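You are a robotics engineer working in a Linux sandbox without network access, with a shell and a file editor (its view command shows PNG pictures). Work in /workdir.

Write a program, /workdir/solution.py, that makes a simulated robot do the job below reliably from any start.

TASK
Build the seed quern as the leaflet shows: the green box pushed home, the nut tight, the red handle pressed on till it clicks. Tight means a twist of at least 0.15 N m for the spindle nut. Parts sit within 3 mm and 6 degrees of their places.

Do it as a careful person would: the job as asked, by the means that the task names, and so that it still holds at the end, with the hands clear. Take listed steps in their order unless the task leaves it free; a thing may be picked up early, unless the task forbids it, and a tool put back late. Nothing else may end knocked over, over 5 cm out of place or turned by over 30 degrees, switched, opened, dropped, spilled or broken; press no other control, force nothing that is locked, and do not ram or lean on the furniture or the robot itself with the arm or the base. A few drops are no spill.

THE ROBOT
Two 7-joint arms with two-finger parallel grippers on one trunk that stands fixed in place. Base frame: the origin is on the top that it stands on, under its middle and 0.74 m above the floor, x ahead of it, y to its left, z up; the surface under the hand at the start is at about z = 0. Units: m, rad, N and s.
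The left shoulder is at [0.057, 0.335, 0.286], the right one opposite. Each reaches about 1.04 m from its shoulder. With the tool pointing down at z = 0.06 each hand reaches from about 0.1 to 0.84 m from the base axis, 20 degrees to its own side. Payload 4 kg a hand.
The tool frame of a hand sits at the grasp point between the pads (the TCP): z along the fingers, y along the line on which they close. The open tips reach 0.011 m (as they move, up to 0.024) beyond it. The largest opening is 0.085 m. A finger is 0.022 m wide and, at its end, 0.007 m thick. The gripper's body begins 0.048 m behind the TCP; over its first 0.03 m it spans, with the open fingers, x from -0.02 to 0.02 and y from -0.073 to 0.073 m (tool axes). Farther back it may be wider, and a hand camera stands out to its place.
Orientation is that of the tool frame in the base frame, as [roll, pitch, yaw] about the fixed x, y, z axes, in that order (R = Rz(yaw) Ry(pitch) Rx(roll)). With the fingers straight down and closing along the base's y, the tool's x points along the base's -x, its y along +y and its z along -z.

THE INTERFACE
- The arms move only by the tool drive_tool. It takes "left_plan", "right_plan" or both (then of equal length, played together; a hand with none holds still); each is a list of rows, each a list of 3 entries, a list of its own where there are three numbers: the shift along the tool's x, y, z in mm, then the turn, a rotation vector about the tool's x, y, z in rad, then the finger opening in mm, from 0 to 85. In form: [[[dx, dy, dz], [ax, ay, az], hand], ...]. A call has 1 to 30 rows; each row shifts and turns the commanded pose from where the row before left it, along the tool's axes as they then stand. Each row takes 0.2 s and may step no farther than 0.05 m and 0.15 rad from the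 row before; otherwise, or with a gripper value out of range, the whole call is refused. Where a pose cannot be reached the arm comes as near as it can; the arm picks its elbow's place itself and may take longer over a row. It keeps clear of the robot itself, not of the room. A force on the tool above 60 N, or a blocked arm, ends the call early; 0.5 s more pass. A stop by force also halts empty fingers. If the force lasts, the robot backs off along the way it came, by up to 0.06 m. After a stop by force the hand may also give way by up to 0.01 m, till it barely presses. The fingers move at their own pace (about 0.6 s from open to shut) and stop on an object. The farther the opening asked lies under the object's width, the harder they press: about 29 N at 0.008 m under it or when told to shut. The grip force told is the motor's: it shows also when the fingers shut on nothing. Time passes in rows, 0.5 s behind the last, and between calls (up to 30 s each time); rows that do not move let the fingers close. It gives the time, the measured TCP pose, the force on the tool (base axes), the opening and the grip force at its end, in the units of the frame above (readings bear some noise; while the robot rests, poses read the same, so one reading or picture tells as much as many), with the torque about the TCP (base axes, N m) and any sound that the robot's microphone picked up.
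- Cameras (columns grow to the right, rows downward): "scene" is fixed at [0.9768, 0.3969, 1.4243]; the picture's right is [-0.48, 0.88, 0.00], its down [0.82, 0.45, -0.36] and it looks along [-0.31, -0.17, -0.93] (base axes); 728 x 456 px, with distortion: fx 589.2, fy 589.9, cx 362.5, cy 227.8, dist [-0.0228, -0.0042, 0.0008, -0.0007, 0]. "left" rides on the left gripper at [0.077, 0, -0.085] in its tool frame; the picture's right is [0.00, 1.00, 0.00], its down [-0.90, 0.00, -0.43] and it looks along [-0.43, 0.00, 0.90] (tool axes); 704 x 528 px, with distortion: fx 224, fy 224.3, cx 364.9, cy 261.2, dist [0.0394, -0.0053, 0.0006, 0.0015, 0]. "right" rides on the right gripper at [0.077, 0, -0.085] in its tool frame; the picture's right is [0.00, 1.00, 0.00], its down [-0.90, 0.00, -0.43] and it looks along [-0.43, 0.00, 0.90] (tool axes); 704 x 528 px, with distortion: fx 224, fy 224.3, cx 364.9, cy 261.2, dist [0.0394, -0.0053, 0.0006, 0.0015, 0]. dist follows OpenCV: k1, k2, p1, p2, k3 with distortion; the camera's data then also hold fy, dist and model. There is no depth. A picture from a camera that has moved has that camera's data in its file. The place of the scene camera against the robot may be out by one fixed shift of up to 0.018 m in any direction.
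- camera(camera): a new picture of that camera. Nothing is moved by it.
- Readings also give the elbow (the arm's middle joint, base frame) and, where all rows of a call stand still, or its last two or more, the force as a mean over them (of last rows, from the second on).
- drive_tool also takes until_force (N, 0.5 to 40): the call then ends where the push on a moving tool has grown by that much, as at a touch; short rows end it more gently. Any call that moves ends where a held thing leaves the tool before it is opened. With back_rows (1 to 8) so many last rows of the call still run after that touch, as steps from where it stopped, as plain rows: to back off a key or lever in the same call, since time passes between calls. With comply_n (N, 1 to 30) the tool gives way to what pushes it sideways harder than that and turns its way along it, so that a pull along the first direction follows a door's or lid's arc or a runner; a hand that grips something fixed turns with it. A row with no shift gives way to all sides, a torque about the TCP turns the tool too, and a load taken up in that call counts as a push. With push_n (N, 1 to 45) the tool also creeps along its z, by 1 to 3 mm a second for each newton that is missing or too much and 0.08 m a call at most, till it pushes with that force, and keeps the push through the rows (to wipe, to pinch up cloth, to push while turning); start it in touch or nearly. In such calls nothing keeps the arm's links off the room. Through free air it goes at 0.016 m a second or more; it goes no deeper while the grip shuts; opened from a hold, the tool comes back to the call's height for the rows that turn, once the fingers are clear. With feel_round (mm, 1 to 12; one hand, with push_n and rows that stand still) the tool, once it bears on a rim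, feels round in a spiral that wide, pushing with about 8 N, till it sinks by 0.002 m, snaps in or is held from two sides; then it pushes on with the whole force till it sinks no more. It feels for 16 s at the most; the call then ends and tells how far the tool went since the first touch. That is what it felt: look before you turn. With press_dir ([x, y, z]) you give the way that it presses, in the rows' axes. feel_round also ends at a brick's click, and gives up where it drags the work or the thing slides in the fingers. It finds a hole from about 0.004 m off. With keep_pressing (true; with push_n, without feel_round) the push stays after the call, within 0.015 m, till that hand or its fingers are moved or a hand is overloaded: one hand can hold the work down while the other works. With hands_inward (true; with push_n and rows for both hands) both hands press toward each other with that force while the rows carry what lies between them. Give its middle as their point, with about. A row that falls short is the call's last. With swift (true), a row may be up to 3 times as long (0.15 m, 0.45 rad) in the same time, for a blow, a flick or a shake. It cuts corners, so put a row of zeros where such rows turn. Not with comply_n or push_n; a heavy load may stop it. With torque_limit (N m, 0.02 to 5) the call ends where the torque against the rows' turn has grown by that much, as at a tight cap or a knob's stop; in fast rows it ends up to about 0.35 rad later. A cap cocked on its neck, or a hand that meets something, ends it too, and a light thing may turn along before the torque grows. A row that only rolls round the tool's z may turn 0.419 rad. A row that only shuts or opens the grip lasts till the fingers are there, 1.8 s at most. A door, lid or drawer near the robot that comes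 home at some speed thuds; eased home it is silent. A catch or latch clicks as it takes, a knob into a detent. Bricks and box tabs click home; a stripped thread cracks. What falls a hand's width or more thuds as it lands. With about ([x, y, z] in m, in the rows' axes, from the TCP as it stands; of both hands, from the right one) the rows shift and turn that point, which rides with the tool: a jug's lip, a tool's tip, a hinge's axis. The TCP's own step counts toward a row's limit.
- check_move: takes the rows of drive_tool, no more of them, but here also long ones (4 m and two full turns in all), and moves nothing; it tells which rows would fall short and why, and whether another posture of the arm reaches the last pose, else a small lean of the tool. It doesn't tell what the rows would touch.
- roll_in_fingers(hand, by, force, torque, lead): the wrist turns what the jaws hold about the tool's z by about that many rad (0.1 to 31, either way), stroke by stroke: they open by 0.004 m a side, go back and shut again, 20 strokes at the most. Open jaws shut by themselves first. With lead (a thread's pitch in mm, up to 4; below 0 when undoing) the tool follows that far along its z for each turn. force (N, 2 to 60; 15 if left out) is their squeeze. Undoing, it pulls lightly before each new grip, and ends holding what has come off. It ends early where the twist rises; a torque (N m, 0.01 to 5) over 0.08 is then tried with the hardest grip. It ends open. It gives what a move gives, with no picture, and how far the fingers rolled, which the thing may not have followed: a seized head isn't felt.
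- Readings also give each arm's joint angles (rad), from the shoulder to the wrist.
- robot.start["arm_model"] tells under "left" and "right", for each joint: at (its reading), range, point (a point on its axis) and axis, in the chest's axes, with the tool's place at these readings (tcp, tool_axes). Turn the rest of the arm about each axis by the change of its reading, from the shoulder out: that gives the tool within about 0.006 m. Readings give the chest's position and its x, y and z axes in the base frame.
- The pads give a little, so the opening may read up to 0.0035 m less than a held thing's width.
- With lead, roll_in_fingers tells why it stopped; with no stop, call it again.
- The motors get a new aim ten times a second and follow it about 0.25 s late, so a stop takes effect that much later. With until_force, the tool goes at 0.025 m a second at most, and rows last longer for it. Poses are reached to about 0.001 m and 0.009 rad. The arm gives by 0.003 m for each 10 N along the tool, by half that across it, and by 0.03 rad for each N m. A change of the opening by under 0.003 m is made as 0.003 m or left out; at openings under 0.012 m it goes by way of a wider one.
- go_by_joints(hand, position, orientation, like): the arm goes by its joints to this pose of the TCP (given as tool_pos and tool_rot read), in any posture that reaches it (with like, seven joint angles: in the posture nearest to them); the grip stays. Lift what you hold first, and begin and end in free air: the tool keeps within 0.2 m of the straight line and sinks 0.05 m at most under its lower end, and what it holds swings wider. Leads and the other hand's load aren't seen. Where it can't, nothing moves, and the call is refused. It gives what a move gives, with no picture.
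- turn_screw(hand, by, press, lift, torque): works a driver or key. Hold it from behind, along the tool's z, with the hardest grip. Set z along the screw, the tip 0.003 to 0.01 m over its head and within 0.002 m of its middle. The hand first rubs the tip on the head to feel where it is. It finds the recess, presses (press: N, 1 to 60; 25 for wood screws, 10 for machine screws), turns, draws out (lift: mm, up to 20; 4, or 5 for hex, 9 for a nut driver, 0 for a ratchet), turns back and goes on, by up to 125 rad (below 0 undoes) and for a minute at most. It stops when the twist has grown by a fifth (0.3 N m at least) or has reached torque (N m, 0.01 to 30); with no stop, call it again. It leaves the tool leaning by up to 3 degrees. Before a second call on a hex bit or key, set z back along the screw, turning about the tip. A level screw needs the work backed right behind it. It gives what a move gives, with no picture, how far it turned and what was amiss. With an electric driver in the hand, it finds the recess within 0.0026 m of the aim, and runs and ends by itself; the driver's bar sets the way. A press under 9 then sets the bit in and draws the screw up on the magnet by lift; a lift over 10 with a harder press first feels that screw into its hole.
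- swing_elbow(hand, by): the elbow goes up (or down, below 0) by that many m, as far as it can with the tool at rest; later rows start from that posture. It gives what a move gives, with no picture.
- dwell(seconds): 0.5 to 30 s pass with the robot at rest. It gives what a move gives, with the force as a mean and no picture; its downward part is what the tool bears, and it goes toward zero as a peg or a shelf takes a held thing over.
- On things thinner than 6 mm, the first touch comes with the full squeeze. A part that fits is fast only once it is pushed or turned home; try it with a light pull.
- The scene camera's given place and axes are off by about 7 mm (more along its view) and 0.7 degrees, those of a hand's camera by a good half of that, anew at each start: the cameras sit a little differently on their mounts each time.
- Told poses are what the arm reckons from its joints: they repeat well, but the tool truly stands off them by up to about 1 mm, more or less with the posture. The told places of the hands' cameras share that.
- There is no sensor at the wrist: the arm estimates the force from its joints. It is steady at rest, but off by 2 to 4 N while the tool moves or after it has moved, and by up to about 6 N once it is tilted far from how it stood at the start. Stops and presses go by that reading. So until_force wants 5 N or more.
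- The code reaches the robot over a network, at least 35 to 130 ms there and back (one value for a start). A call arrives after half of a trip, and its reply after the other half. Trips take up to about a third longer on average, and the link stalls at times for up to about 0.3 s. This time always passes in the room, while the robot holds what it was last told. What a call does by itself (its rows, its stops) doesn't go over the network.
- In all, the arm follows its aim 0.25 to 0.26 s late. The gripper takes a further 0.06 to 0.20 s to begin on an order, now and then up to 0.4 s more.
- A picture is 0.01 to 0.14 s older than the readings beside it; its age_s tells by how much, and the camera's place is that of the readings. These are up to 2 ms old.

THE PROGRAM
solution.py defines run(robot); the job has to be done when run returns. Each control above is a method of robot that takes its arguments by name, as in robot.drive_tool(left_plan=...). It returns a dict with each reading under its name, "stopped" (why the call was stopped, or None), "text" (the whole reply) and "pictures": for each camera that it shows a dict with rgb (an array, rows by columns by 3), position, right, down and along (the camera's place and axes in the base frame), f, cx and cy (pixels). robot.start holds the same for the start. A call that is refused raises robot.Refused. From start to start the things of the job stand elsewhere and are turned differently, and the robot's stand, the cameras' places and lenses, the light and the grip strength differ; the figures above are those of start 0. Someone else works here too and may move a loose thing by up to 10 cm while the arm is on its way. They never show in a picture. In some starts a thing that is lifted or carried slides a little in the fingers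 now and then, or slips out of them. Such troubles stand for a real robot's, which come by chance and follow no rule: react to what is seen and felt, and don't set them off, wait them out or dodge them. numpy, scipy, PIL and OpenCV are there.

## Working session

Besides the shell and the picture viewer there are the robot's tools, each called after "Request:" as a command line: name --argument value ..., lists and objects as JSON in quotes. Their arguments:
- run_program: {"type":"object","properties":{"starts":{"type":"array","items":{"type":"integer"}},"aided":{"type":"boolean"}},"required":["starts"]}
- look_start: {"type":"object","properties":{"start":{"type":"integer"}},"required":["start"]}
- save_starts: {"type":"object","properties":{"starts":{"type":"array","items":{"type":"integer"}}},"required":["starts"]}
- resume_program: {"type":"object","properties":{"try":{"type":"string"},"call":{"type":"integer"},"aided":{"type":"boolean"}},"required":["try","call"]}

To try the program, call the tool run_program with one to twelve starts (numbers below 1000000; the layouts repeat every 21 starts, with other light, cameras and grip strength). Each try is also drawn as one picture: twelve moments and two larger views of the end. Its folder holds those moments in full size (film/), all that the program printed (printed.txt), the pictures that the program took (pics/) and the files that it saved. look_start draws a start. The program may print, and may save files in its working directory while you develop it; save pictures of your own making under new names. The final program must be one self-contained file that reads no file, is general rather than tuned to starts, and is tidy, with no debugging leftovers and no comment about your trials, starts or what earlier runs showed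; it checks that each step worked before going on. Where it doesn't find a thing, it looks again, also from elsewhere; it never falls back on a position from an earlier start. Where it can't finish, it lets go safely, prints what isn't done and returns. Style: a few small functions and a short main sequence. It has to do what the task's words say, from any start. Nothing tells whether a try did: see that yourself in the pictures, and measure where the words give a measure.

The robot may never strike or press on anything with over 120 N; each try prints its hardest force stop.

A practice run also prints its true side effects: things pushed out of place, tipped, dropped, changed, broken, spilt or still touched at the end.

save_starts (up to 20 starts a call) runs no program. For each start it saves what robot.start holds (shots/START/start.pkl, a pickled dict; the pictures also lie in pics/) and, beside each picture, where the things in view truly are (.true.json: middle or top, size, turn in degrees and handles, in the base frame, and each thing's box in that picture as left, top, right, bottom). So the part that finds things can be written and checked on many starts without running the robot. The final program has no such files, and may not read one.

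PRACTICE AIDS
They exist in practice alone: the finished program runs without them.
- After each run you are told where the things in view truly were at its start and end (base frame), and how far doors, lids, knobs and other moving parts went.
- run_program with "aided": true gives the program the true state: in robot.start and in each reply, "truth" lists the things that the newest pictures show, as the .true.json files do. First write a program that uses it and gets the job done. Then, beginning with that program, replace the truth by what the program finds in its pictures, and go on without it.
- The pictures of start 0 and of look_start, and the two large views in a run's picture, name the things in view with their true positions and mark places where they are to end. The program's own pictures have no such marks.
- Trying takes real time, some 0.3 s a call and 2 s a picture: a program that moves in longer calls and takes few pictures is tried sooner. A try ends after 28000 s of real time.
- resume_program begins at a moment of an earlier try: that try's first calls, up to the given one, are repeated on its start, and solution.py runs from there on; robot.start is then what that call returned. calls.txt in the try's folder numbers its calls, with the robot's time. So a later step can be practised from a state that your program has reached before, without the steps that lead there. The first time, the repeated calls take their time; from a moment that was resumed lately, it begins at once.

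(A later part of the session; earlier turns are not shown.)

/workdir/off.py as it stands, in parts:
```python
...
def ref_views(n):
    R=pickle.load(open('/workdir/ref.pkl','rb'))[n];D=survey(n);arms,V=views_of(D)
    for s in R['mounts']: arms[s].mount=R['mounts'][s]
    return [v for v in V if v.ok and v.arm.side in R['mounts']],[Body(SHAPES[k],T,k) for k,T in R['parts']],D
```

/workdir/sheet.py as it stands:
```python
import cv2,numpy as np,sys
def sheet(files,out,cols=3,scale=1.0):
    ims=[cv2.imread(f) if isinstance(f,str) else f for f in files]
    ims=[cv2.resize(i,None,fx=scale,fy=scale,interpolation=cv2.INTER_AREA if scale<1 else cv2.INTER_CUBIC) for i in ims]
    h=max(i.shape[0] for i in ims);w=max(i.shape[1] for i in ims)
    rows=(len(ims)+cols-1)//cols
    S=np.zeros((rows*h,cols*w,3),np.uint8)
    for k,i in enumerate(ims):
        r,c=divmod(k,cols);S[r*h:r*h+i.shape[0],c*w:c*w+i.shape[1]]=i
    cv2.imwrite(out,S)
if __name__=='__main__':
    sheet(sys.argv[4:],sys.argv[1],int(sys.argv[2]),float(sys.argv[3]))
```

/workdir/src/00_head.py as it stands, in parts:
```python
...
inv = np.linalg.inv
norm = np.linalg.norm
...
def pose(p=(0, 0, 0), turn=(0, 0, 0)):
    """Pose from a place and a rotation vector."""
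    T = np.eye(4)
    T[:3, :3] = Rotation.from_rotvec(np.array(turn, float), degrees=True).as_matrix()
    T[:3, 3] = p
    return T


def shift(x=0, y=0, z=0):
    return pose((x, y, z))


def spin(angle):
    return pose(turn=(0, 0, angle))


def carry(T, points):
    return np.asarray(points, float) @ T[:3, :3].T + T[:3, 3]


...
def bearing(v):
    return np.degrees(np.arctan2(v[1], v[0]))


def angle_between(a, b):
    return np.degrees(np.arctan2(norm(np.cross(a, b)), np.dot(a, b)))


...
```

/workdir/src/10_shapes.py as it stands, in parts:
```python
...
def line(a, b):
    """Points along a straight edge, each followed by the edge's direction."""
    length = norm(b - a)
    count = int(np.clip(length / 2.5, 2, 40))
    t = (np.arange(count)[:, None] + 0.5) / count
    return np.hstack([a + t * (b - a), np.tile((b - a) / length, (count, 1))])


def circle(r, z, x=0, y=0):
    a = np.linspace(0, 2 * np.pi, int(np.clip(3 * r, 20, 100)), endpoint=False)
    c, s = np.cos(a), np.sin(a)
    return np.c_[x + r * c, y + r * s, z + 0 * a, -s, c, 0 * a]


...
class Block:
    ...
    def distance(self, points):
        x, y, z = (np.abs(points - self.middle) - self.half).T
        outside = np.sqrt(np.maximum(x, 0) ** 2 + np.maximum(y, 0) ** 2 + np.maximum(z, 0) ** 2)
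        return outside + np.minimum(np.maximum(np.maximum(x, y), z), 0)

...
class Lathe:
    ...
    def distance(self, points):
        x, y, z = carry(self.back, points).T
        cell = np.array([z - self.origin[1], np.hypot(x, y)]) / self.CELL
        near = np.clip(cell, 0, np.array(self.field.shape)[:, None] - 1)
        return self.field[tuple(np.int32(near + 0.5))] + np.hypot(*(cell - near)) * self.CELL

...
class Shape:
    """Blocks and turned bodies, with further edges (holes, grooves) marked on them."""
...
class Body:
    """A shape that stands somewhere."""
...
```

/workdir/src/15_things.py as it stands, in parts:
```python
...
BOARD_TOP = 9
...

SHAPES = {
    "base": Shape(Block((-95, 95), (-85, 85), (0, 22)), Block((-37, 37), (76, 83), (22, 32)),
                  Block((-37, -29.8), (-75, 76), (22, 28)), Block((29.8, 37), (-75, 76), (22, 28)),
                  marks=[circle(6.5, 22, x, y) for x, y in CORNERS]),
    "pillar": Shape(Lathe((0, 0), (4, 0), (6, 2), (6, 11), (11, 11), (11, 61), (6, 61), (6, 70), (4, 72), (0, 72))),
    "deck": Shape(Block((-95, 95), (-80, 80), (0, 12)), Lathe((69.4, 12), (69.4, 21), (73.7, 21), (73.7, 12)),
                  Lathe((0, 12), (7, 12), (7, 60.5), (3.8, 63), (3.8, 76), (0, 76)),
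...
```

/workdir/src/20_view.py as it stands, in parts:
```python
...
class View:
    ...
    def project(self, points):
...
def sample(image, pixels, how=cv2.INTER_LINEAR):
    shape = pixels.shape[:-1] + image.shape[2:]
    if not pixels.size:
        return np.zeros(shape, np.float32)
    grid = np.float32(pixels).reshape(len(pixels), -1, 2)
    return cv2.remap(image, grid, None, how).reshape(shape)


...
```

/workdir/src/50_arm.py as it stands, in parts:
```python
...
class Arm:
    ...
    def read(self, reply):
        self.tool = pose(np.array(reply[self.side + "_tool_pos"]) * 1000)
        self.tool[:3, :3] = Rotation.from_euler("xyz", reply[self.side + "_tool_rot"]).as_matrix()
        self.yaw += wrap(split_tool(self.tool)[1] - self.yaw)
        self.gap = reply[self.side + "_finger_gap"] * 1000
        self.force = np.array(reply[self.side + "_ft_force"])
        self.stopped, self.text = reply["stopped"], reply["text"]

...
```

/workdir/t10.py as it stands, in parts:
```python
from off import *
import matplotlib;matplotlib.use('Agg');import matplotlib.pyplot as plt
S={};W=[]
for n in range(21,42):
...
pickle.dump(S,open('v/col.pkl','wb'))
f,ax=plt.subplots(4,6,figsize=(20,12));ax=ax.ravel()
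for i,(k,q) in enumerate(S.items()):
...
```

View /workdir/v/a.png

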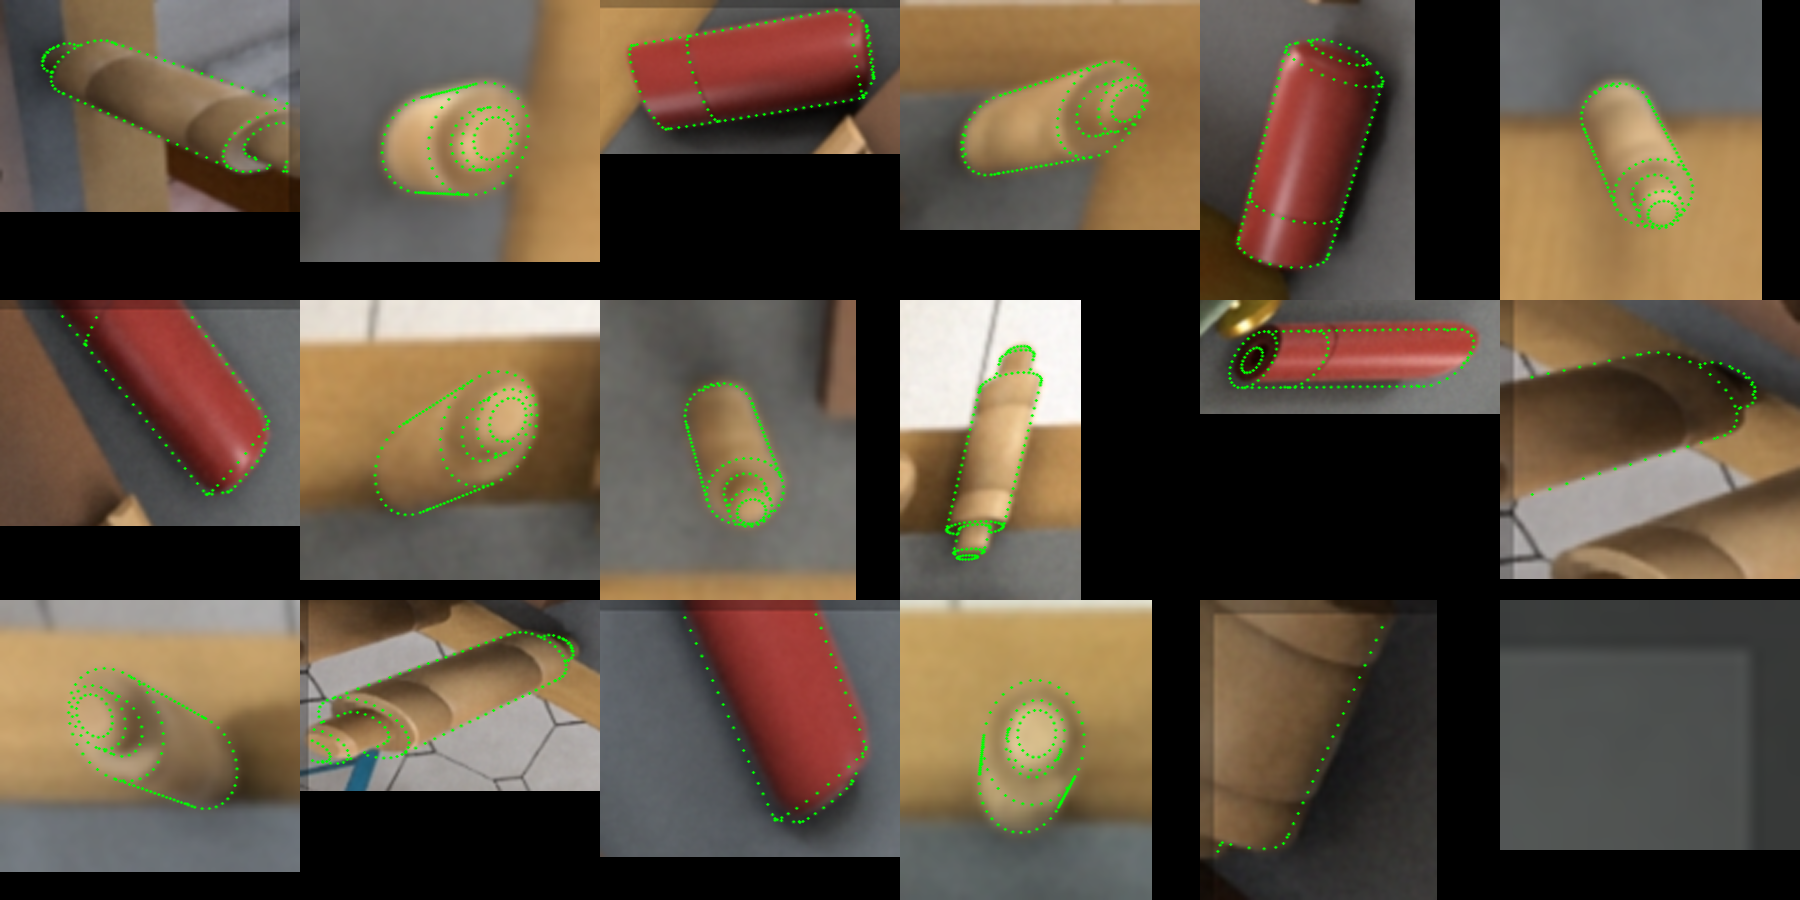

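```bash
cd /workdir && python3 - <<'E'
s=open('t10.py').read()
s=s.replace("import matplotlib;matplotlib.use('Agg');import matplotlib.pyplot as plt\n","")
s=s[:s.index("f,ax=plt")]+'''
ims=[]
def h2(x,y,rx,t):
  H=np.histogram2d(y,x,(60,60),[[-.3,1.7],rx])[0][::-1];im=cv2.resize(np.uint8(255-255*np.sqrt(H/H.max())),(300,300),interpolation=0);im=cv2.cvtColor(im,cv2.COLOR_GRAY2BGR)
  for g in np.arange(-2,2,.5):
    u=int((g-rx[0])/(rx[1]-rx[0])*300);w=int((1.7-g)/2*300);c=(0,0,255) if g==0 else (255,200,100);cv2.line(im,(u,0),(u,300),c);cv2.line(im,(0,w),(300,w),c)
  cv2.putText(im,t,(3,15),0,.5,(0,0,0));return cv2.copyMakeBorder(im,0,2,0,2,0)
for k,q in S.items():
  q=np.vstack(q);a,b,l=q[:,0]-q[:,1],q[:,1]-q[:,2],q.mean(1)
  ims+=[h2(a,b,[-.5,1.5],k+' r-g,g-b'),h2(l,b,[-1.6,1.2],'lum,g-b')]
  print(k,np.percentile(np.c_[a,b,l],[16,50,84],axis=0).T.round(2).tolist())
sheet(ims,'v/a.png',6)
'''
open('t10.py','w').write(s)
E
python3 t10.py
```

```text
21 89.0; 22 91.0; 23 90.0; 24 90.0; 25 90.0; 26 89.0; 27 89.0; 28 89.0; 29 89.0; 30 90.0; 31 89.0; 32 89.0; 33 46.0; 34 90.0; 35 90.0; 36 90.0; 37 90.0; 38 90.0; 39 90.0; 40 89.0; 41 90.0; [[ 21.   1.  84.  89.  96.]
 [ 21.   1.  72.  76.  82.]
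 [ 21.   1.  83.  87.  93.]
 [ 21.   1.  69.  74.  79.]
 [ 21.   1.  79.  84.  89.]
 [ 21.   1.  88.  93. 100.]
 [ 21.   0.  97.  98.  97.]
 [ 21.   0. 111. 111. 110.]
 [ 21.   0.  72.  73.  72.]
 [ 21.   0. 102. 103. 101.]
 [ 21.   0. 102. 102. 101.]
 [ 21.   0. 103. 104. 102.]
 [ 22.   1. 108. 105. 102.]
 [ 22.   1.  93.  90.  87.]
 [ 22.   1. 115. 112. 109.]
 [ 22.   1. 101.  98.  94.]
 [ 22.   1. 101.  98.  95.]
 [ 22.   1.  94.  90.  86.]
 [ 22.   0.  89.  87.  83.]
 [ 22.   0.  87.  86.  81.]
 [ 22.   0.  92.  91.  86.]
 [ 22.   0.  85.  84.  79.]
 [ 22.   0.  84.  84.  78.]
 [ 22.   0.  84.  83.  79.]
 [ 22.   0.  85.  84.  80.]
 [ 23.   1. 119. 122. 122.]
 [ 23.   1. 123. 126. 126.]
 [ 23.   1. 113. 116. 114.]
 [ 23.   1. 126. 130. 129.]
 [ 23.   1. 113. 116. 116.]]
base [[0.23, 0.29, 0.34], [0.15, 0.23, 0.31], [-0.46, -0.24, -0.03]]
pillar [[0.2, 0.24, 0.28], [0.27, 0.34, 0.39], [-0.22, 0.1, 0.33]]
box [[-0.13, -0.1, -0.07], [0.11, 0.14, 0.18], [-0.6, -0.16, 0.19]]
deck [[0.26, 0.32, 0.36], [0.18, 0.27, 0.39], [-0.76, -0.39, -0.19]]
bed stone [[0.02, 0.03, 0.04], [0.03, 0.04, 0.06], [-0.37, 0.22, 0.36]]
runner [[0.13, 0.17, 0.19], [0.16, 0.24, 0.27], [-0.3, 0.39, 0.52]]
hopper [[0.15, 0.26, 0.43], [0.32, 0.87, 1.34], [-1.2, -0.79, -0.32]]
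nut [[0.0, 0.03, 0.06], [-0.01, 0.02, 0.07], [-0.5, 0.17, 0.48]]
handle [[0.58, 0.82, 0.96], [0.03, 0.07, 0.12], [-0.71, -0.3, -0.02]]
board [[-0.01, -0.0, 0.01], [-0.02, -0.01, 0.01], [-0.19, 0.0, 0.12]]
table [[0.24, 0.26, 0.27], [0.42, 0.46, 0.49], [0.16, 0.26, 0.37]]
```

View /workdir/v/a.png

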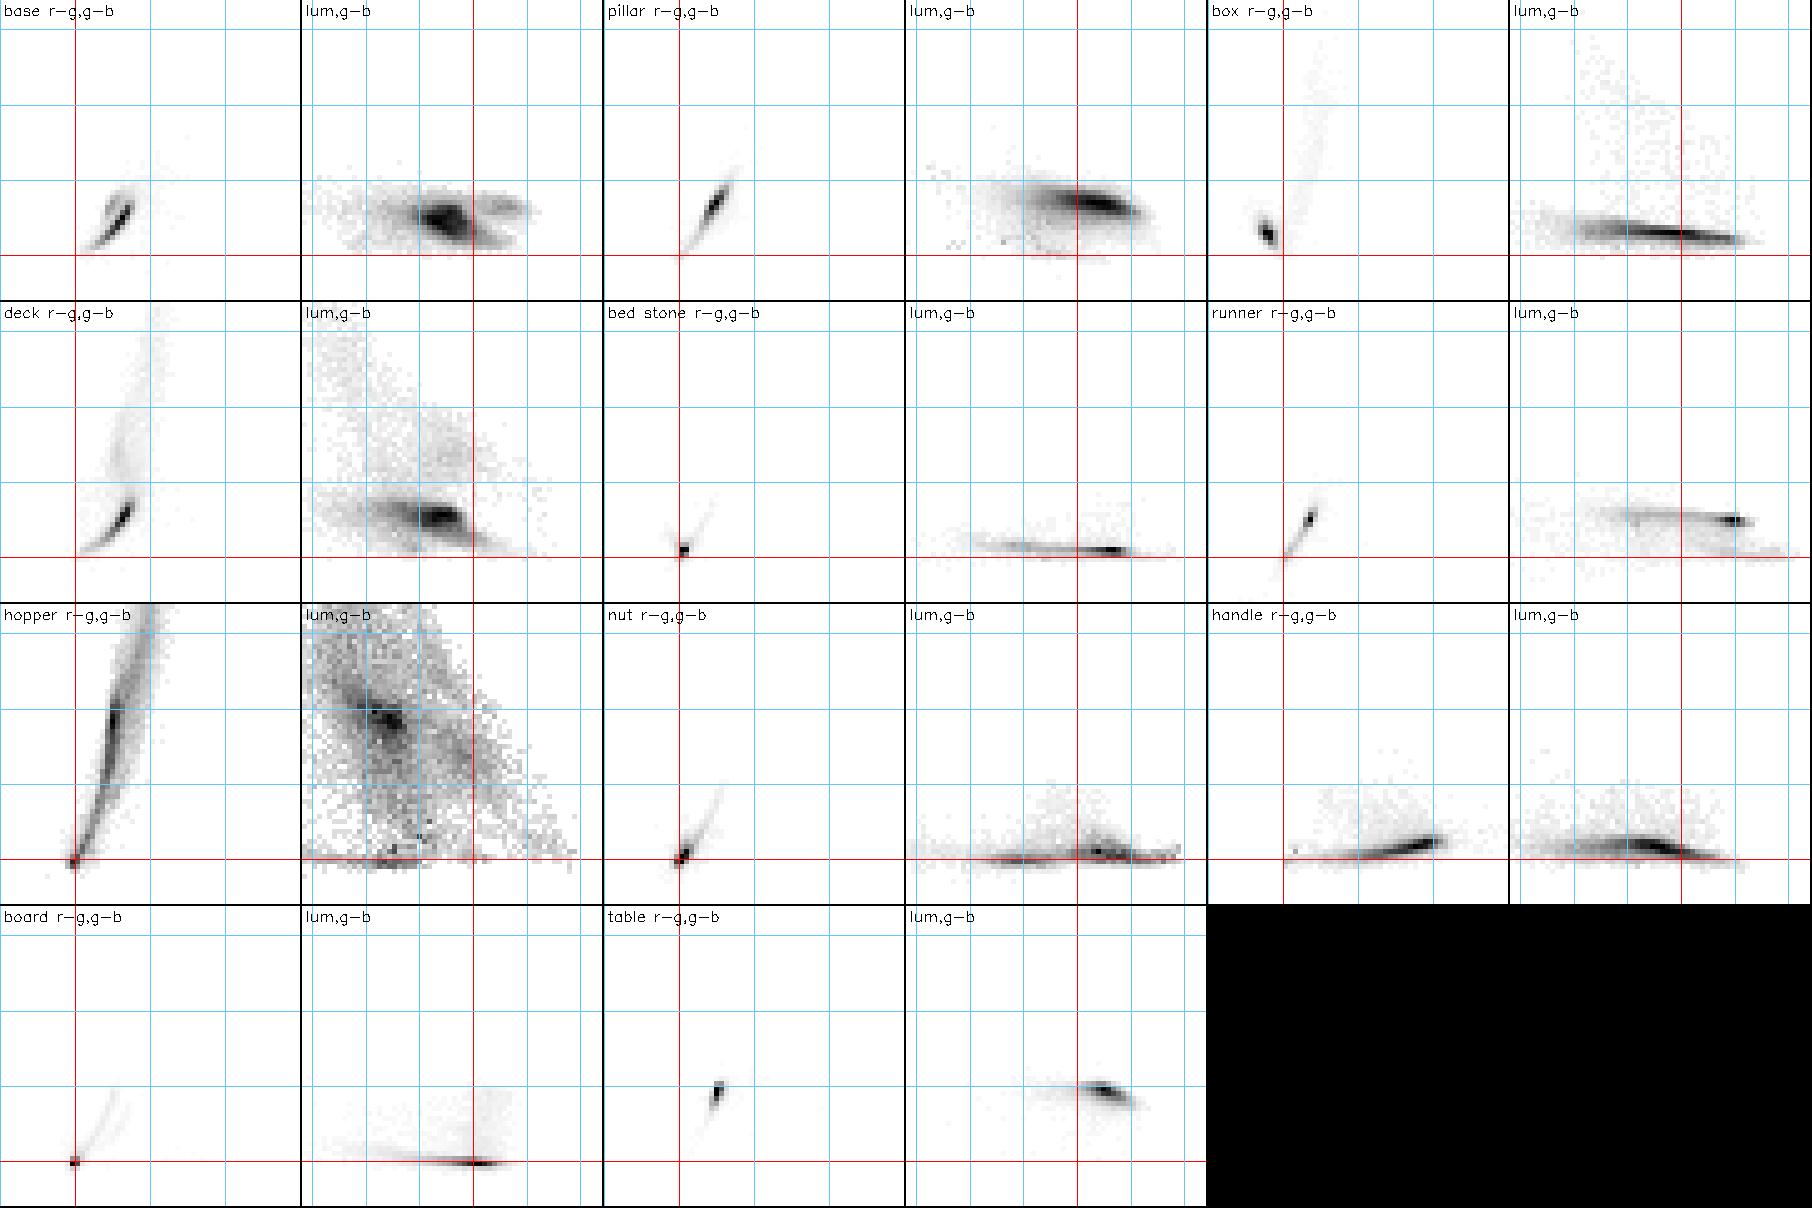

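```bash
cd /workdir && cat > t11.py <<'E'
from off import *
ims=[]
def ortho(V,T,x0,x1,y0,y1,s=2):
    x,y=np.meshgrid(np.arange(x0*s,x1*s)/s,np.arange(y1*s,y0*s,-1)/s);P=carry(T,np.stack([x,y,0*x],-1));A=0;W=0
    for v in V:
        uv=v.project(P);w=sample(v.free,uv)*(1e2/norm(P-v.eye,axis=2))**4;A=A+sample(v.image,uv)*w[...,None];W=W+w
    im=np.uint8(np.clip(A/(W[...,None]+1e-12)*1.2,0,255))[...,::-1].copy()
    for k in range(x0//20*20,x1,20): cv2.line(im,((k-x0)*s,0),((k-x0)*s,8),(0,255,255));k%40 or cv2.putText(im,str(k),((k-x0)*s-10,20),0,.35,(0,255,255))
    for k in range(y0//20*20,y1,20): cv2.line(im,(0,(y1-k)*s),(8,(y1-k)*s),(0,255,255));cv2.putText(im,str(k),(10,(y1-k)*s+4),0,.35,(0,255,255))
    return im
for n in (23,36):
  V,P,D=ref_views(n);b=[t for t in D['truth'] if 'board' in t['name']][0];TB=pose((b['centre'][0]*1000,b['centre'][1]*1000,22),(0,0,b['yaw']))
  ims.append(ortho(V,TB,-450,450,-210,-40))
  print((inv(TB)@P[0].T)[:3,3],D['truth'][-1])
b=D['truth'][-1];TL=pose((b['centre'][0]*1000,b['centre'][1]*1000,0),(0,0,b['yaw']))@shift(0,-96.5,0)@pose(turn=(54,0,0))
ims.append(ortho(V,TL,-450,450,-40,200))
sheet(ims,'v/a.png',1)
E
python3 t11.py
```

```text
[  0.08608706  20.00210573 -12.91222577] {'name': 'seed quern leaflet', 'centre': [0.194, 0.028, 0.133], 'size': [0.42, 0.193, 0.265], 'yaw': 93.0, 'tilt': 0, 'foot_top_z': [0.0, 0.265]}
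[  0.43845165  19.11855072 -12.9690298 ] {'name': 'seed quern leaflet', 'centre': [0.181, 0.054, 0.133], 'size': [0.42, 0.193, 0.265], 'yaw': 95.0, 'tilt': 0, 'foot_top_z': [0.0, 0.265]}
```

View /workdir/v/a.png

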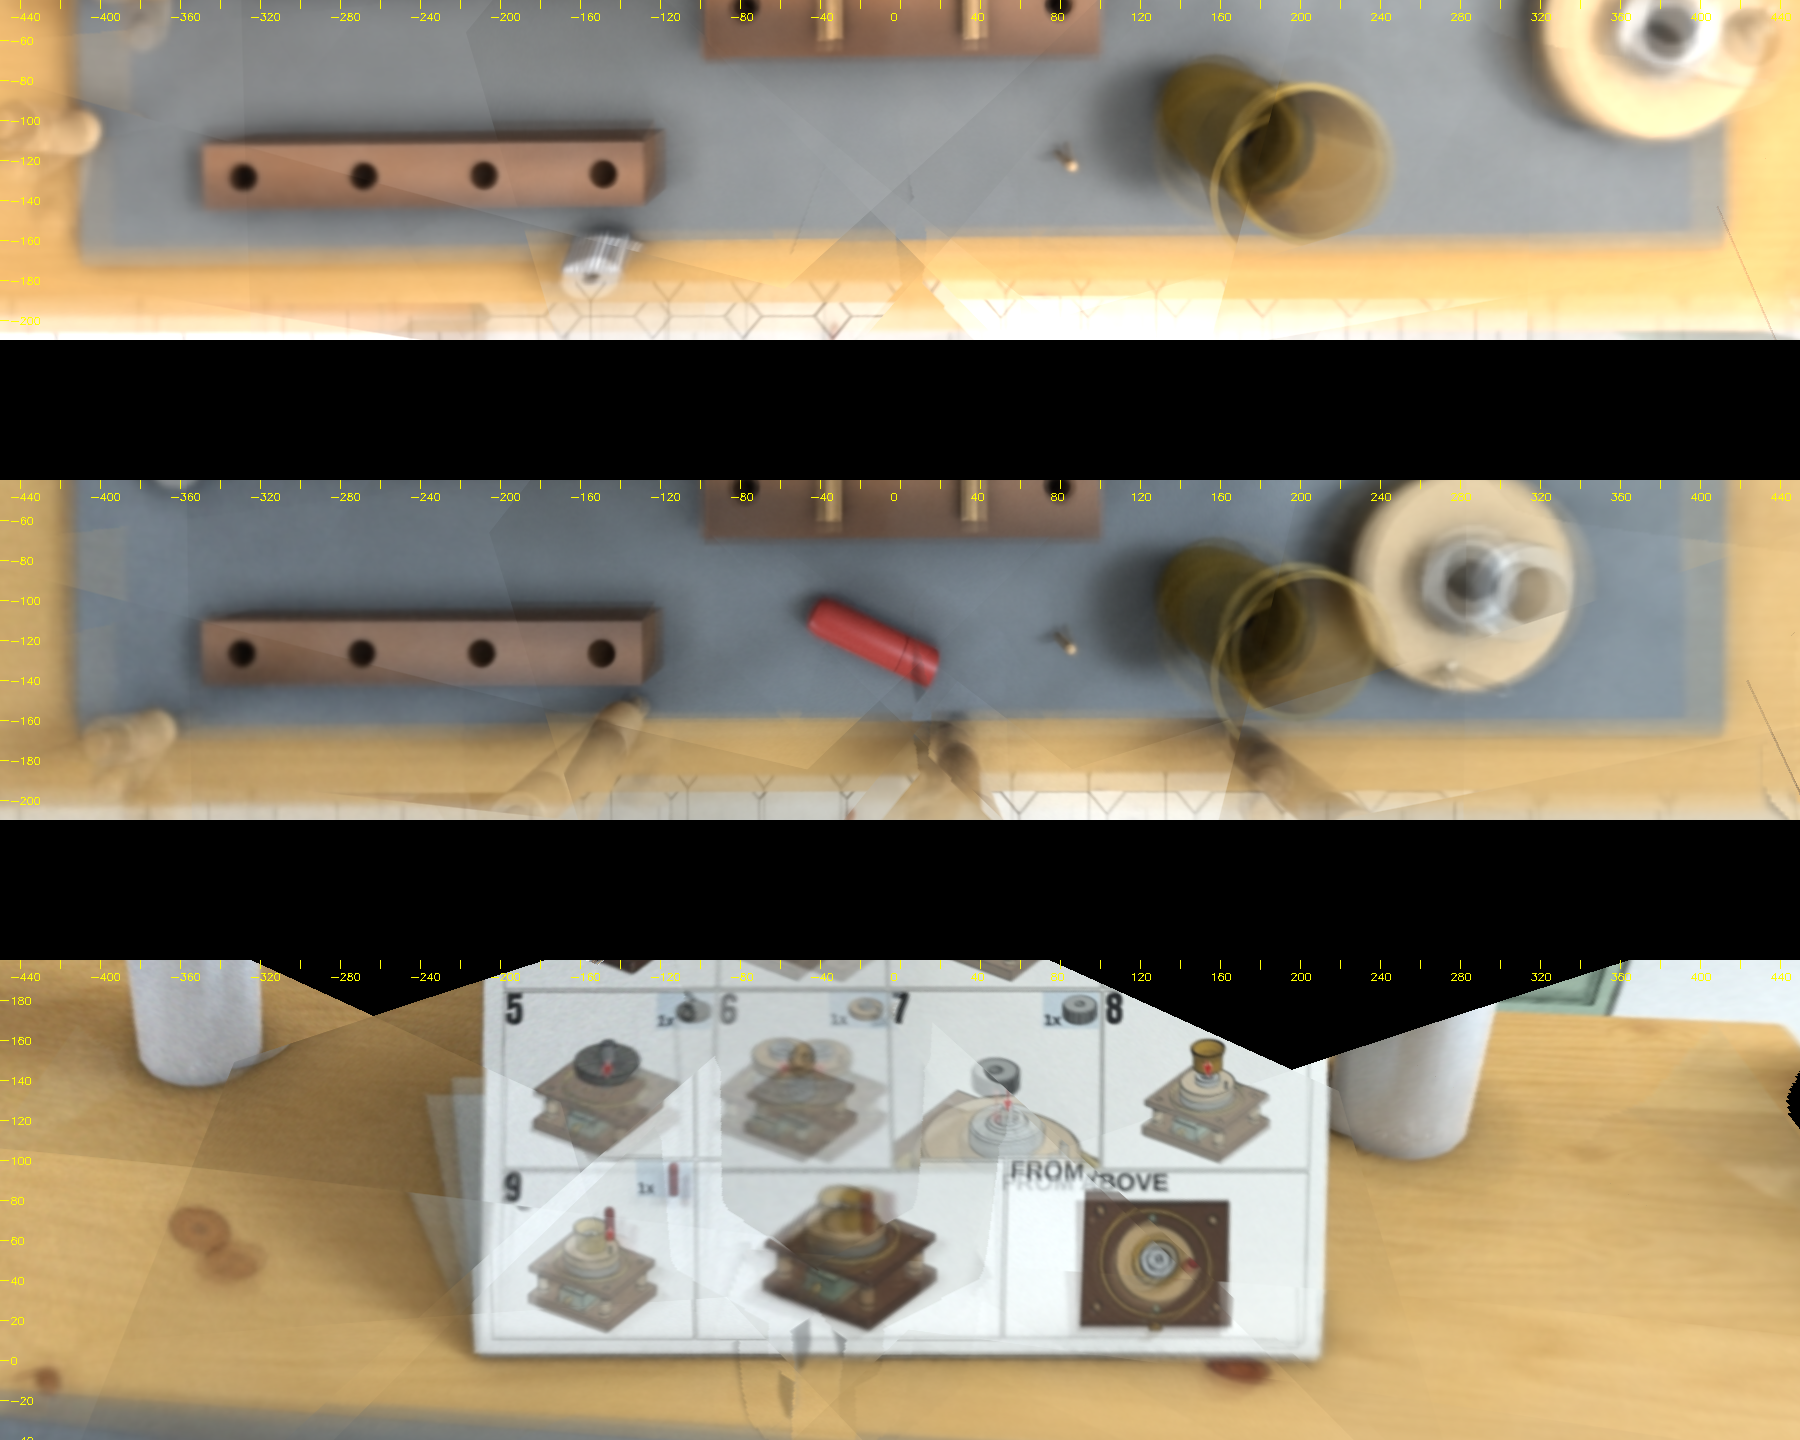

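```bash
cd /workdir && python3 - <<'E'
s=open('src/15_things.py').read()
s=s.replace('''SHAPES = {
''','''SHAPES = {
    "table": Shape(Block((-1500, 1500), (-1500, 1500), (-50, 0))),
    "board": Shape(Block((-420, 420), (-170, 170), (0, BOARD_TOP)), Block((-349, -129), (-142, -110), (9, 22)),
                   Block((83, 89), (-127, -121), (9, 23)), marks=[circle(6.7, 22, x, -126) for x in range(-329, -148, 60)]),
    "leaflet": Shape(Block((-212, 212), (0, 328), (-4, 0))),
''')
open('src/15_things.py','w').write(s)
E
cat > src/30_find.py <<'E'


# ---------------------------------------------------------------- finding things

# Hue, saturation and brightness (logarithmic, against the grey board), each with its spread.
PAINTS = {
    "board": ((0, 999), (0.0, 0.035), (-0.05, 0.18)),
    "steel": ((55, 60), (0.05, 0.035), (0.25, 0.3)),
    "paper": ((0, 999), (0.02, 0.05), (0.7, 0.2)),
    "shade": ((0, 999), (0.02, 0.06), (-0.9, 0.4)),
    "brown": ((38, 6), (0.38, 0.12), (-0.3, 0.35)),
    "beige": ((54.5, 3), (0.38, 0.1), (0.15, 0.35)),
    "table": ((60.5, 2), (0.52, 0.05), (0.25, 0.2)),
    "green": ((125, 12), (0.18, 0.06), (-0.15, 0.5)),
    "brass": ((72, 4.5), (1.0, 0.4), (-0.6, 0.55)),
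    "red": ((5, 7), (0.8, 0.25), (-0.3, 0.45)),
}
PAINT_OF = {"board": "board", "leaflet": "paper", "base": "brown", "deck": "brown", "box": "green", "runner": "beige",
            "bed stone": "steel", "hopper": "brass", "handle": "red", "pillar": "beige", "nut": "steel"}
CELL = 4
LEVELS = np.arange(5, 70, 8)
GRID = np.stack(np.meshgrid(np.arange(60, 920, CELL), np.arange(-620, 660, CELL), indexing="ij"), -1)


def grid_at(height):
    return np.dstack([GRID, np.full(GRID.shape[:2], height)])


def paint_numbers(view):
    """For each pixel the number of the paint that it shows."""
    logs = np.log(view.image + 4)
    pixels = view.project(grid_at(BOARD_TOP)[::2, ::2])
    seen = sample(logs, pixels)[sample(view.free, pixels) > 0.99]
    seen = seen[(np.ptp(seen, axis=1) < 0.25) & (seen[:, 1] > np.log(50)) & (seen[:, 1] < np.log(150))]
    grey = np.median(seen, axis=0) if len(seen) > 100 else np.log([100, 100, 100])
    r, g, b = np.moveaxis(logs - np.float32(grey), 2, 0)
    colour = bearing((r - g, g - b)), np.hypot(r - g, g - b), (r + g + b) / 3
    misfit = [sum(((value - mean) / spread) ** 2 for value, (mean, spread) in zip(colour, paint)) for paint in PAINTS.values()]
    return np.where(np.min(misfit, axis=0) < 16, np.argmin(misfit, axis=0), 255).astype(np.uint8)


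def paint_votes(views):
    """For each paint, level and cell of the grid, the share of the views that see that paint there."""
    votes = np.zeros((len(PAINTS), len(LEVELS), *GRID.shape[:2]), np.float32)
    total = np.full(votes.shape[1:], 0.3, np.float32)
    for view in views:
        numbers = paint_numbers(view)
        for level, height in enumerate(LEVELS):
            points = grid_at(height)
            pixels = view.project(points)
            weight = sample(view.free, pixels) * np.minimum(400 / norm(points - view.eye, axis=2), 1.5) ** 2
            seen = sample(numbers, pixels, cv2.INTER_NEAREST)
            total[level] += weight
            for number in range(len(PAINTS)):
                votes[number, level] += weight * (seen == number)
    return dict(zip(PAINTS, votes / total))


def attitudes(name):
    """The ways in which a thing may rest, with its middle over the origin."""
    shape = SHAPES[name]
    if name == "leaflet":
        return [spin(a) @ pose(turn=(54, 0, 0)) for a in range(20, 161, 4)]
    if name == "board":
        return [spin(a) for a in range(0, 360, 3)]
    upright = [spin(a) for a in range(0, {"base": 360, "box": 360, "deck": 180}.get(name, 1), 6)]
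    lying = [spin(a) @ pose(turn=(0, 90, 0)) for a in range(0, {"handle": 360, "pillar": 180}.get(name, 0), 15)]
    centred = [T @ pose(-shape.middle) for T in upright + lying]
    return [shift(z=BOARD_TOP - carry(T, shape.wire)[:, 2].min()) @ T for T in centred]


def guesses(name, votes, taken):
    """Poses at which the thing's paint fills its shape and not its surroundings, the best first."""
    shape, paint, found = SHAPES[name], votes[PAINT_OF[name]], []
    for T in attitudes(name):
        wire = carry(T, shape.wire)
        span = int(np.abs(wire[:, :2]).max() / CELL) + 5
        levels = np.flatnonzero((LEVELS > wire[:, 2].min() - 2) & (LEVELS < wire[:, 2].max() + 2))
        levels = levels[:1] if name == "board" else levels
        steps = np.arange(-span, span + 1) * CELL
        points = np.stack(np.meshgrid(LEVELS[levels], steps, steps, indexing="ij"), -1)[..., [1, 2, 0]]
        depth = Body(shape, T).distance(points.reshape(-1, 3)).reshape(points.shape[:3])
        inside, around = depth < 1.5, (depth > 5) & (depth < 16)
        kernels = np.float32(inside / inside.sum() - 0.7 * around / around.sum())
        score = sum(cv2.filter2D(paint[level], -1, kernel, borderType=cv2.BORDER_CONSTANT) for level, kernel in zip(levels, kernels))
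        score[taken] = 0
        for i, j in np.argwhere((score == cv2.dilate(score, np.ones((5, 5)))) & (score > 0.06)):
            found.append((score[i, j], shift(*GRID[i, j]) @ T))
    return sorted(found, key=lambda guess: -guess[0])
E
cat > t12.py <<'E'
from off import *
COL=np.zeros((256,3),np.uint8);COL[:10]=[(90,90,90),(255,160,0),(255,255,255),(40,40,40),(30,60,120),(255,0,255),(0,200,230),(0,200,0),(0,120,120),(0,0,255)]
ims=[]
for n in map(int,sys.argv[1:]):
  V,P,D=ref_views(n);t=time.time();votes=paint_votes(V);print(n,'votes',round(time.time()-t,1),end=' ')
  ims+=[COL[paint_numbers(v)] for v in (V[2],V[-5])]
  for k in PAINT_OF:
    if k in('board','leaflet'): continue
    t=time.time();G=guesses(k,votes,np.zeros(GRID.shape[:2],bool));o=[]
    for p in P:
      if p.name!=k: continue
      r=[i for i,(s,T) in enumerate(G) if norm((p.at(T).middle-p.middle)[:2])<9 and min(angle_between(T[:3,2],p.T[:3,2]),angle_between(T[:3,2],-p.T[:3,2]))<(40 if k=='nut' else 20)]
      o.append(f'{r[0]}({G[r[0]][0]:.2f})' if r else 'X')
    print(k[:3],*o,end='; ')
  print(flush=True)
sheet(ims[:6],'v/a.png',3,.9)
E
time python3 t12.py 24 25 28 21 22 23 26 29 30 32 34 35 36 37 38 39 41
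```

```text
24 votes 1.2 bas 0(0.53); dec 9(0.37); box 0(0.53); run 0(0.38); bed 0(0.52); hop 0(0.48); han 0(0.87); pil 5(0.54) 2(0.64) 1(0.67) 0(0.69); nut 8(0.48); 
25 votes 1.0 bas 0(0.54); dec 9(0.37); box 1(0.52); run 0(0.49); bed 0(0.52); hop 0(0.58); han 0(0.91); pil 28(0.51) 19(0.59) 0(0.68) 1(0.68); nut 18(0.33); 
28 votes 1.0 bas 0(0.53); dec 5(0.38); box 1(0.54); run 0(0.48); bed 0(0.49); hop 0(0.57); han 0(0.86); pil 1(0.67) 18(0.64) 34(0.52) 21(0.61); nut 0(0.54); 
21 votes 1.0 bas 0(0.54); dec 19(0.36); box 1(0.56); run 0(0.44); bed 0(0.48); hop 0(0.58); han 0(0.87); pil 1(0.71) 0(0.76) 3(0.63) 2(0.66); nut 14(0.36); 
22 votes 1.0 bas 0(0.52); dec 14(0.36); box 1(0.54); run 0(0.40); bed 0(0.55); hop 0(0.60); han 0(0.87); pil 6(0.62) 11(0.61) 1(0.68) 0(0.72); nut 14(0.32); 
23 votes 1.0 bas 0(0.54); dec 9(0.37); box 0(0.57); run 0(0.39); bed 0(0.50); hop 0(0.59); han 0(0.88); pil 0(0.74) 2(0.70) 3(0.68) 1(0.70); nut 15(0.33); 
26 votes 1.1 bas 0(0.54); dec 15(0.37); box 0(0.55); run 0(0.38); bed 0(0.49); hop 0(0.62); han 0(0.87); pil 5(0.61) 4(0.65) 0(0.77) 3(0.66); nut 13(0.37); 
29 votes 1.0 bas 0(0.53); dec 8(0.38); box 1(0.57); run 0(0.48); bed 0(0.50); hop 0(0.59); han 0(0.64); pil 1(0.68) 3(0.66) 0(0.77) 2(0.67); nut 8(0.45); 
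30 votes 1.0 bas 0(0.53); dec 10(0.37); box 1(0.57); run 0(0.44); bed 0(0.51); hop 0(0.58); han 0(0.91); pil 2(0.62) 11(0.60) 1(0.69) 0(0.74); nut 17(0.32); 
32 votes 1.0 bas 0(0.53); dec 11(0.37); box 0(0.58); run 0(0.47); bed 0(0.49); hop 0(0.56); han 0(0.84); pil 14(0.60) 2(0.69) 0(0.73) 1(0.73); nut 9(0.45); 
34 votes 0.9 bas 0(0.55); dec 35(0.35); box 1(0.51); run 0(0.44); bed 0(0.51); hop 0(0.53); han 0(0.87); pil 4(0.65) 1(0.70) 2(0.69) 0(0.75); nut 1(0.53); 
35 votes 1.0 bas 0(0.54); dec 14(0.36); box 1(0.57); run 0(0.50); bed 0(0.49); hop 0(0.50); han 0(0.79); pil 1(0.75) 2(0.74) 0(0.75) 3(0.66); nut 8(0.45); 
36 votes 1.0 bas 0(0.53); dec 6(0.38); box 1(0.54); run 0(0.46); bed 0(0.52); hop 0(0.58); han 0(0.88); pil 23(0.51) 0(0.66) 13(0.58) 2(0.64); nut 0(0.64); 
37 votes 1.0 bas 0(0.53); dec X; box 1(0.53); run 0(0.34); bed 0(0.54); hop 0(0.47); han 0(0.85); pil 2(0.64) 6(0.60) 1(0.65) 0(0.74); nut 1(0.55); 
38 votes 1.1 bas 0(0.53); dec 7(0.38); box 1(0.58); run 0(0.41); bed 0(0.51); hop 0(0.60); han 0(0.91); pil 1(0.67) 0(0.71) 16(0.59) X; nut 23(0.27); 
39 votes 1.0 bas 0(0.54); dec 11(0.37); box 1(0.55); run 0(0.45); bed 0(0.46); hop 0(0.61); han 0(0.85); pil 2(0.65) 8(0.59) 1(0.71) 0(0.74); nut 5(0.50); 
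41 votes 1.0 bas 0(0.53); dec 9(0.37); box 1(0.59); run 0(0.45); bed 0(0.49); hop 0(0.58); han 0(0.87); pil 0(0.82) 6(0.69) 1(0.82) 5(0.69); nut 1(0.55); 
real	1m16.059s
user	1m15.693s
sys	0m0.491s
```

View /workdir/v/a.png

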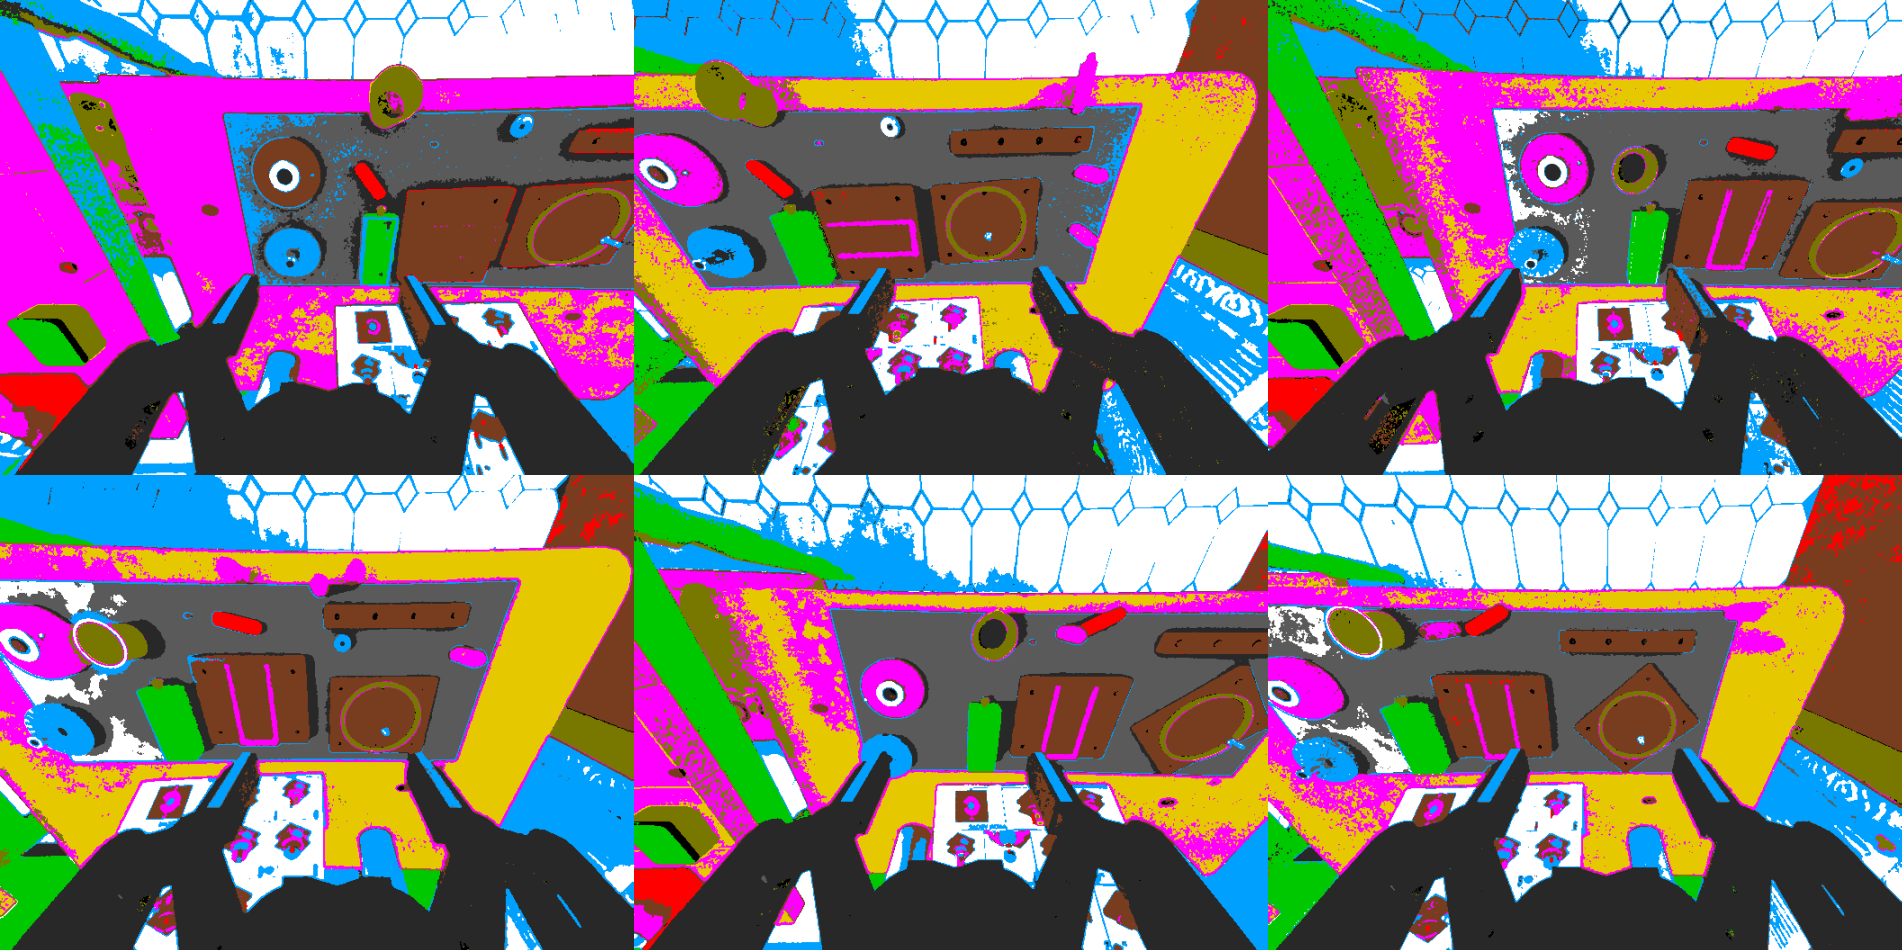

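```bash
cd /workdir && python3 - <<'E'
s=open('src/30_find.py').read()
a=s.index('    r, g, b = np.moveaxis');b=s.index('    misfit = ')
s=s[:a]+'''    r, g, b = np.moveaxis(logs - np.float32(grey), 2, 0)
    tint = np.dstack([r - g, g - b])
    wood = np.float32(norm(tint - WOOD, axis=2) < 0.16)[::4, ::4]
    sheen = cv2.GaussianBlur((tint[::4, ::4] - WOOD) * wood[..., None], (0, 0), 8)
    sheen /= cv2.GaussianBlur(wood, (0, 0), 8)[..., None] + 0.03
    tint -= cv2.resize(sheen, r.shape[::-1]) * np.minimum(norm(tint, axis=2, keepdims=True) / norm(WOOD), 1)
    colour = bearing(np.moveaxis(tint, 2, 0)), norm(tint, axis=2), (r + g + b) / 3
'''+s[b:]
s=s.replace('CELL = 4\n','WOOD = np.float32([0.256, 0.453])\nCELL = 4\n')
open('src/30_find.py','w').write(s)
E
sed -i "s/if k in('board','leaflet'): continue/if k not in('pillar','runner','nut','deck'): continue/" t12.py; time python3 t12.py 24 25 28 21 22 23 26 29 30 32 34 35 36 37 38 39 41
```

```text
24 votes 1.6 dec 68(0.31); run 0(0.46); pil 35(0.47) 15(0.57) 1(0.67) 0(0.68); nut 8(0.48); 
25 votes 1.4 dec 35(0.31); run 0(0.50); pil 20(0.58) 15(0.61) 28(0.51) 14(0.62); nut 19(0.32); 
28 votes 1.3 dec 53(0.31); run 0(0.50); pil 24(0.61) 6(0.65) 31(0.53) 21(0.62); nut 0(0.54); 
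21 votes 1.4 dec 31(0.33); run 0(0.46); pil 1(0.73) 0(0.77) 16(0.55) 2(0.66); nut 16(0.34); 
22 votes 1.4 dec 60(0.30); run 0(0.47); pil 34(0.39) 25(0.48) 30(0.42) 26(0.46); nut 14(0.31); 
23 votes 1.4 dec 11(0.35); run 0(0.45); pil 0(0.73) 3(0.66) 2(0.68) 1(0.71); nut 16(0.33); 
26 votes 1.4 dec 15(0.34); run 0(0.46); pil 3(0.62) 8(0.59) 0(0.70) 2(0.62); nut 15(0.38); 
29 votes 1.3 dec 59(0.29); run 0(0.50); pil 28(0.46) 32(0.40) 3(0.64) 13(0.60); nut 8(0.45); 
30 votes 1.3 dec 12(0.36); run 0(0.48); pil 3(0.63) 2(0.64) 1(0.69) 0(0.71); nut 17(0.32); 
32 votes 1.3 dec 31(0.32); run 0(0.49); pil 19(0.56) 0(0.65) 24(0.50) 22(0.51); nut 9(0.46); 
34 votes 1.3 dec 27(0.34); run 0(0.48); pil 14(0.65) 0(0.70) 26(0.58) 27(0.55); nut 1(0.53); 
35 votes 1.4 dec 24(0.32); run 0(0.51); pil 24(0.50) 10(0.61) 33(0.40) 8(0.62); nut 7(0.46); 
36 votes 1.3 dec 58(0.28); run 0(0.48); pil 4(0.63) 19(0.55) 16(0.56) 3(0.63); nut 0(0.64); 
37 votes 1.4 dec X; run 0(0.47); pil 13(0.63) 20(0.60) 24(0.59) 19(0.62); nut 2(0.54); 
38 votes 1.4 dec 65(0.31); run 0(0.46); pil 43(0.38) 28(0.47) 38(0.40) 16(0.57); nut 24(0.26); 
39 votes 1.4 dec 21(0.32); run 0(0.46); pil 0(0.65) 3(0.60) 10(0.58) 24(0.50); nut 5(0.50); 
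41 votes 1.5 dec 65(0.29); run 0(0.48); pil 27(0.49) 1(0.67) 37(0.44) 0(0.70); nut 1(0.56); 
real	0m46.892s
user	0m46.585s
sys	0m0.527s
```

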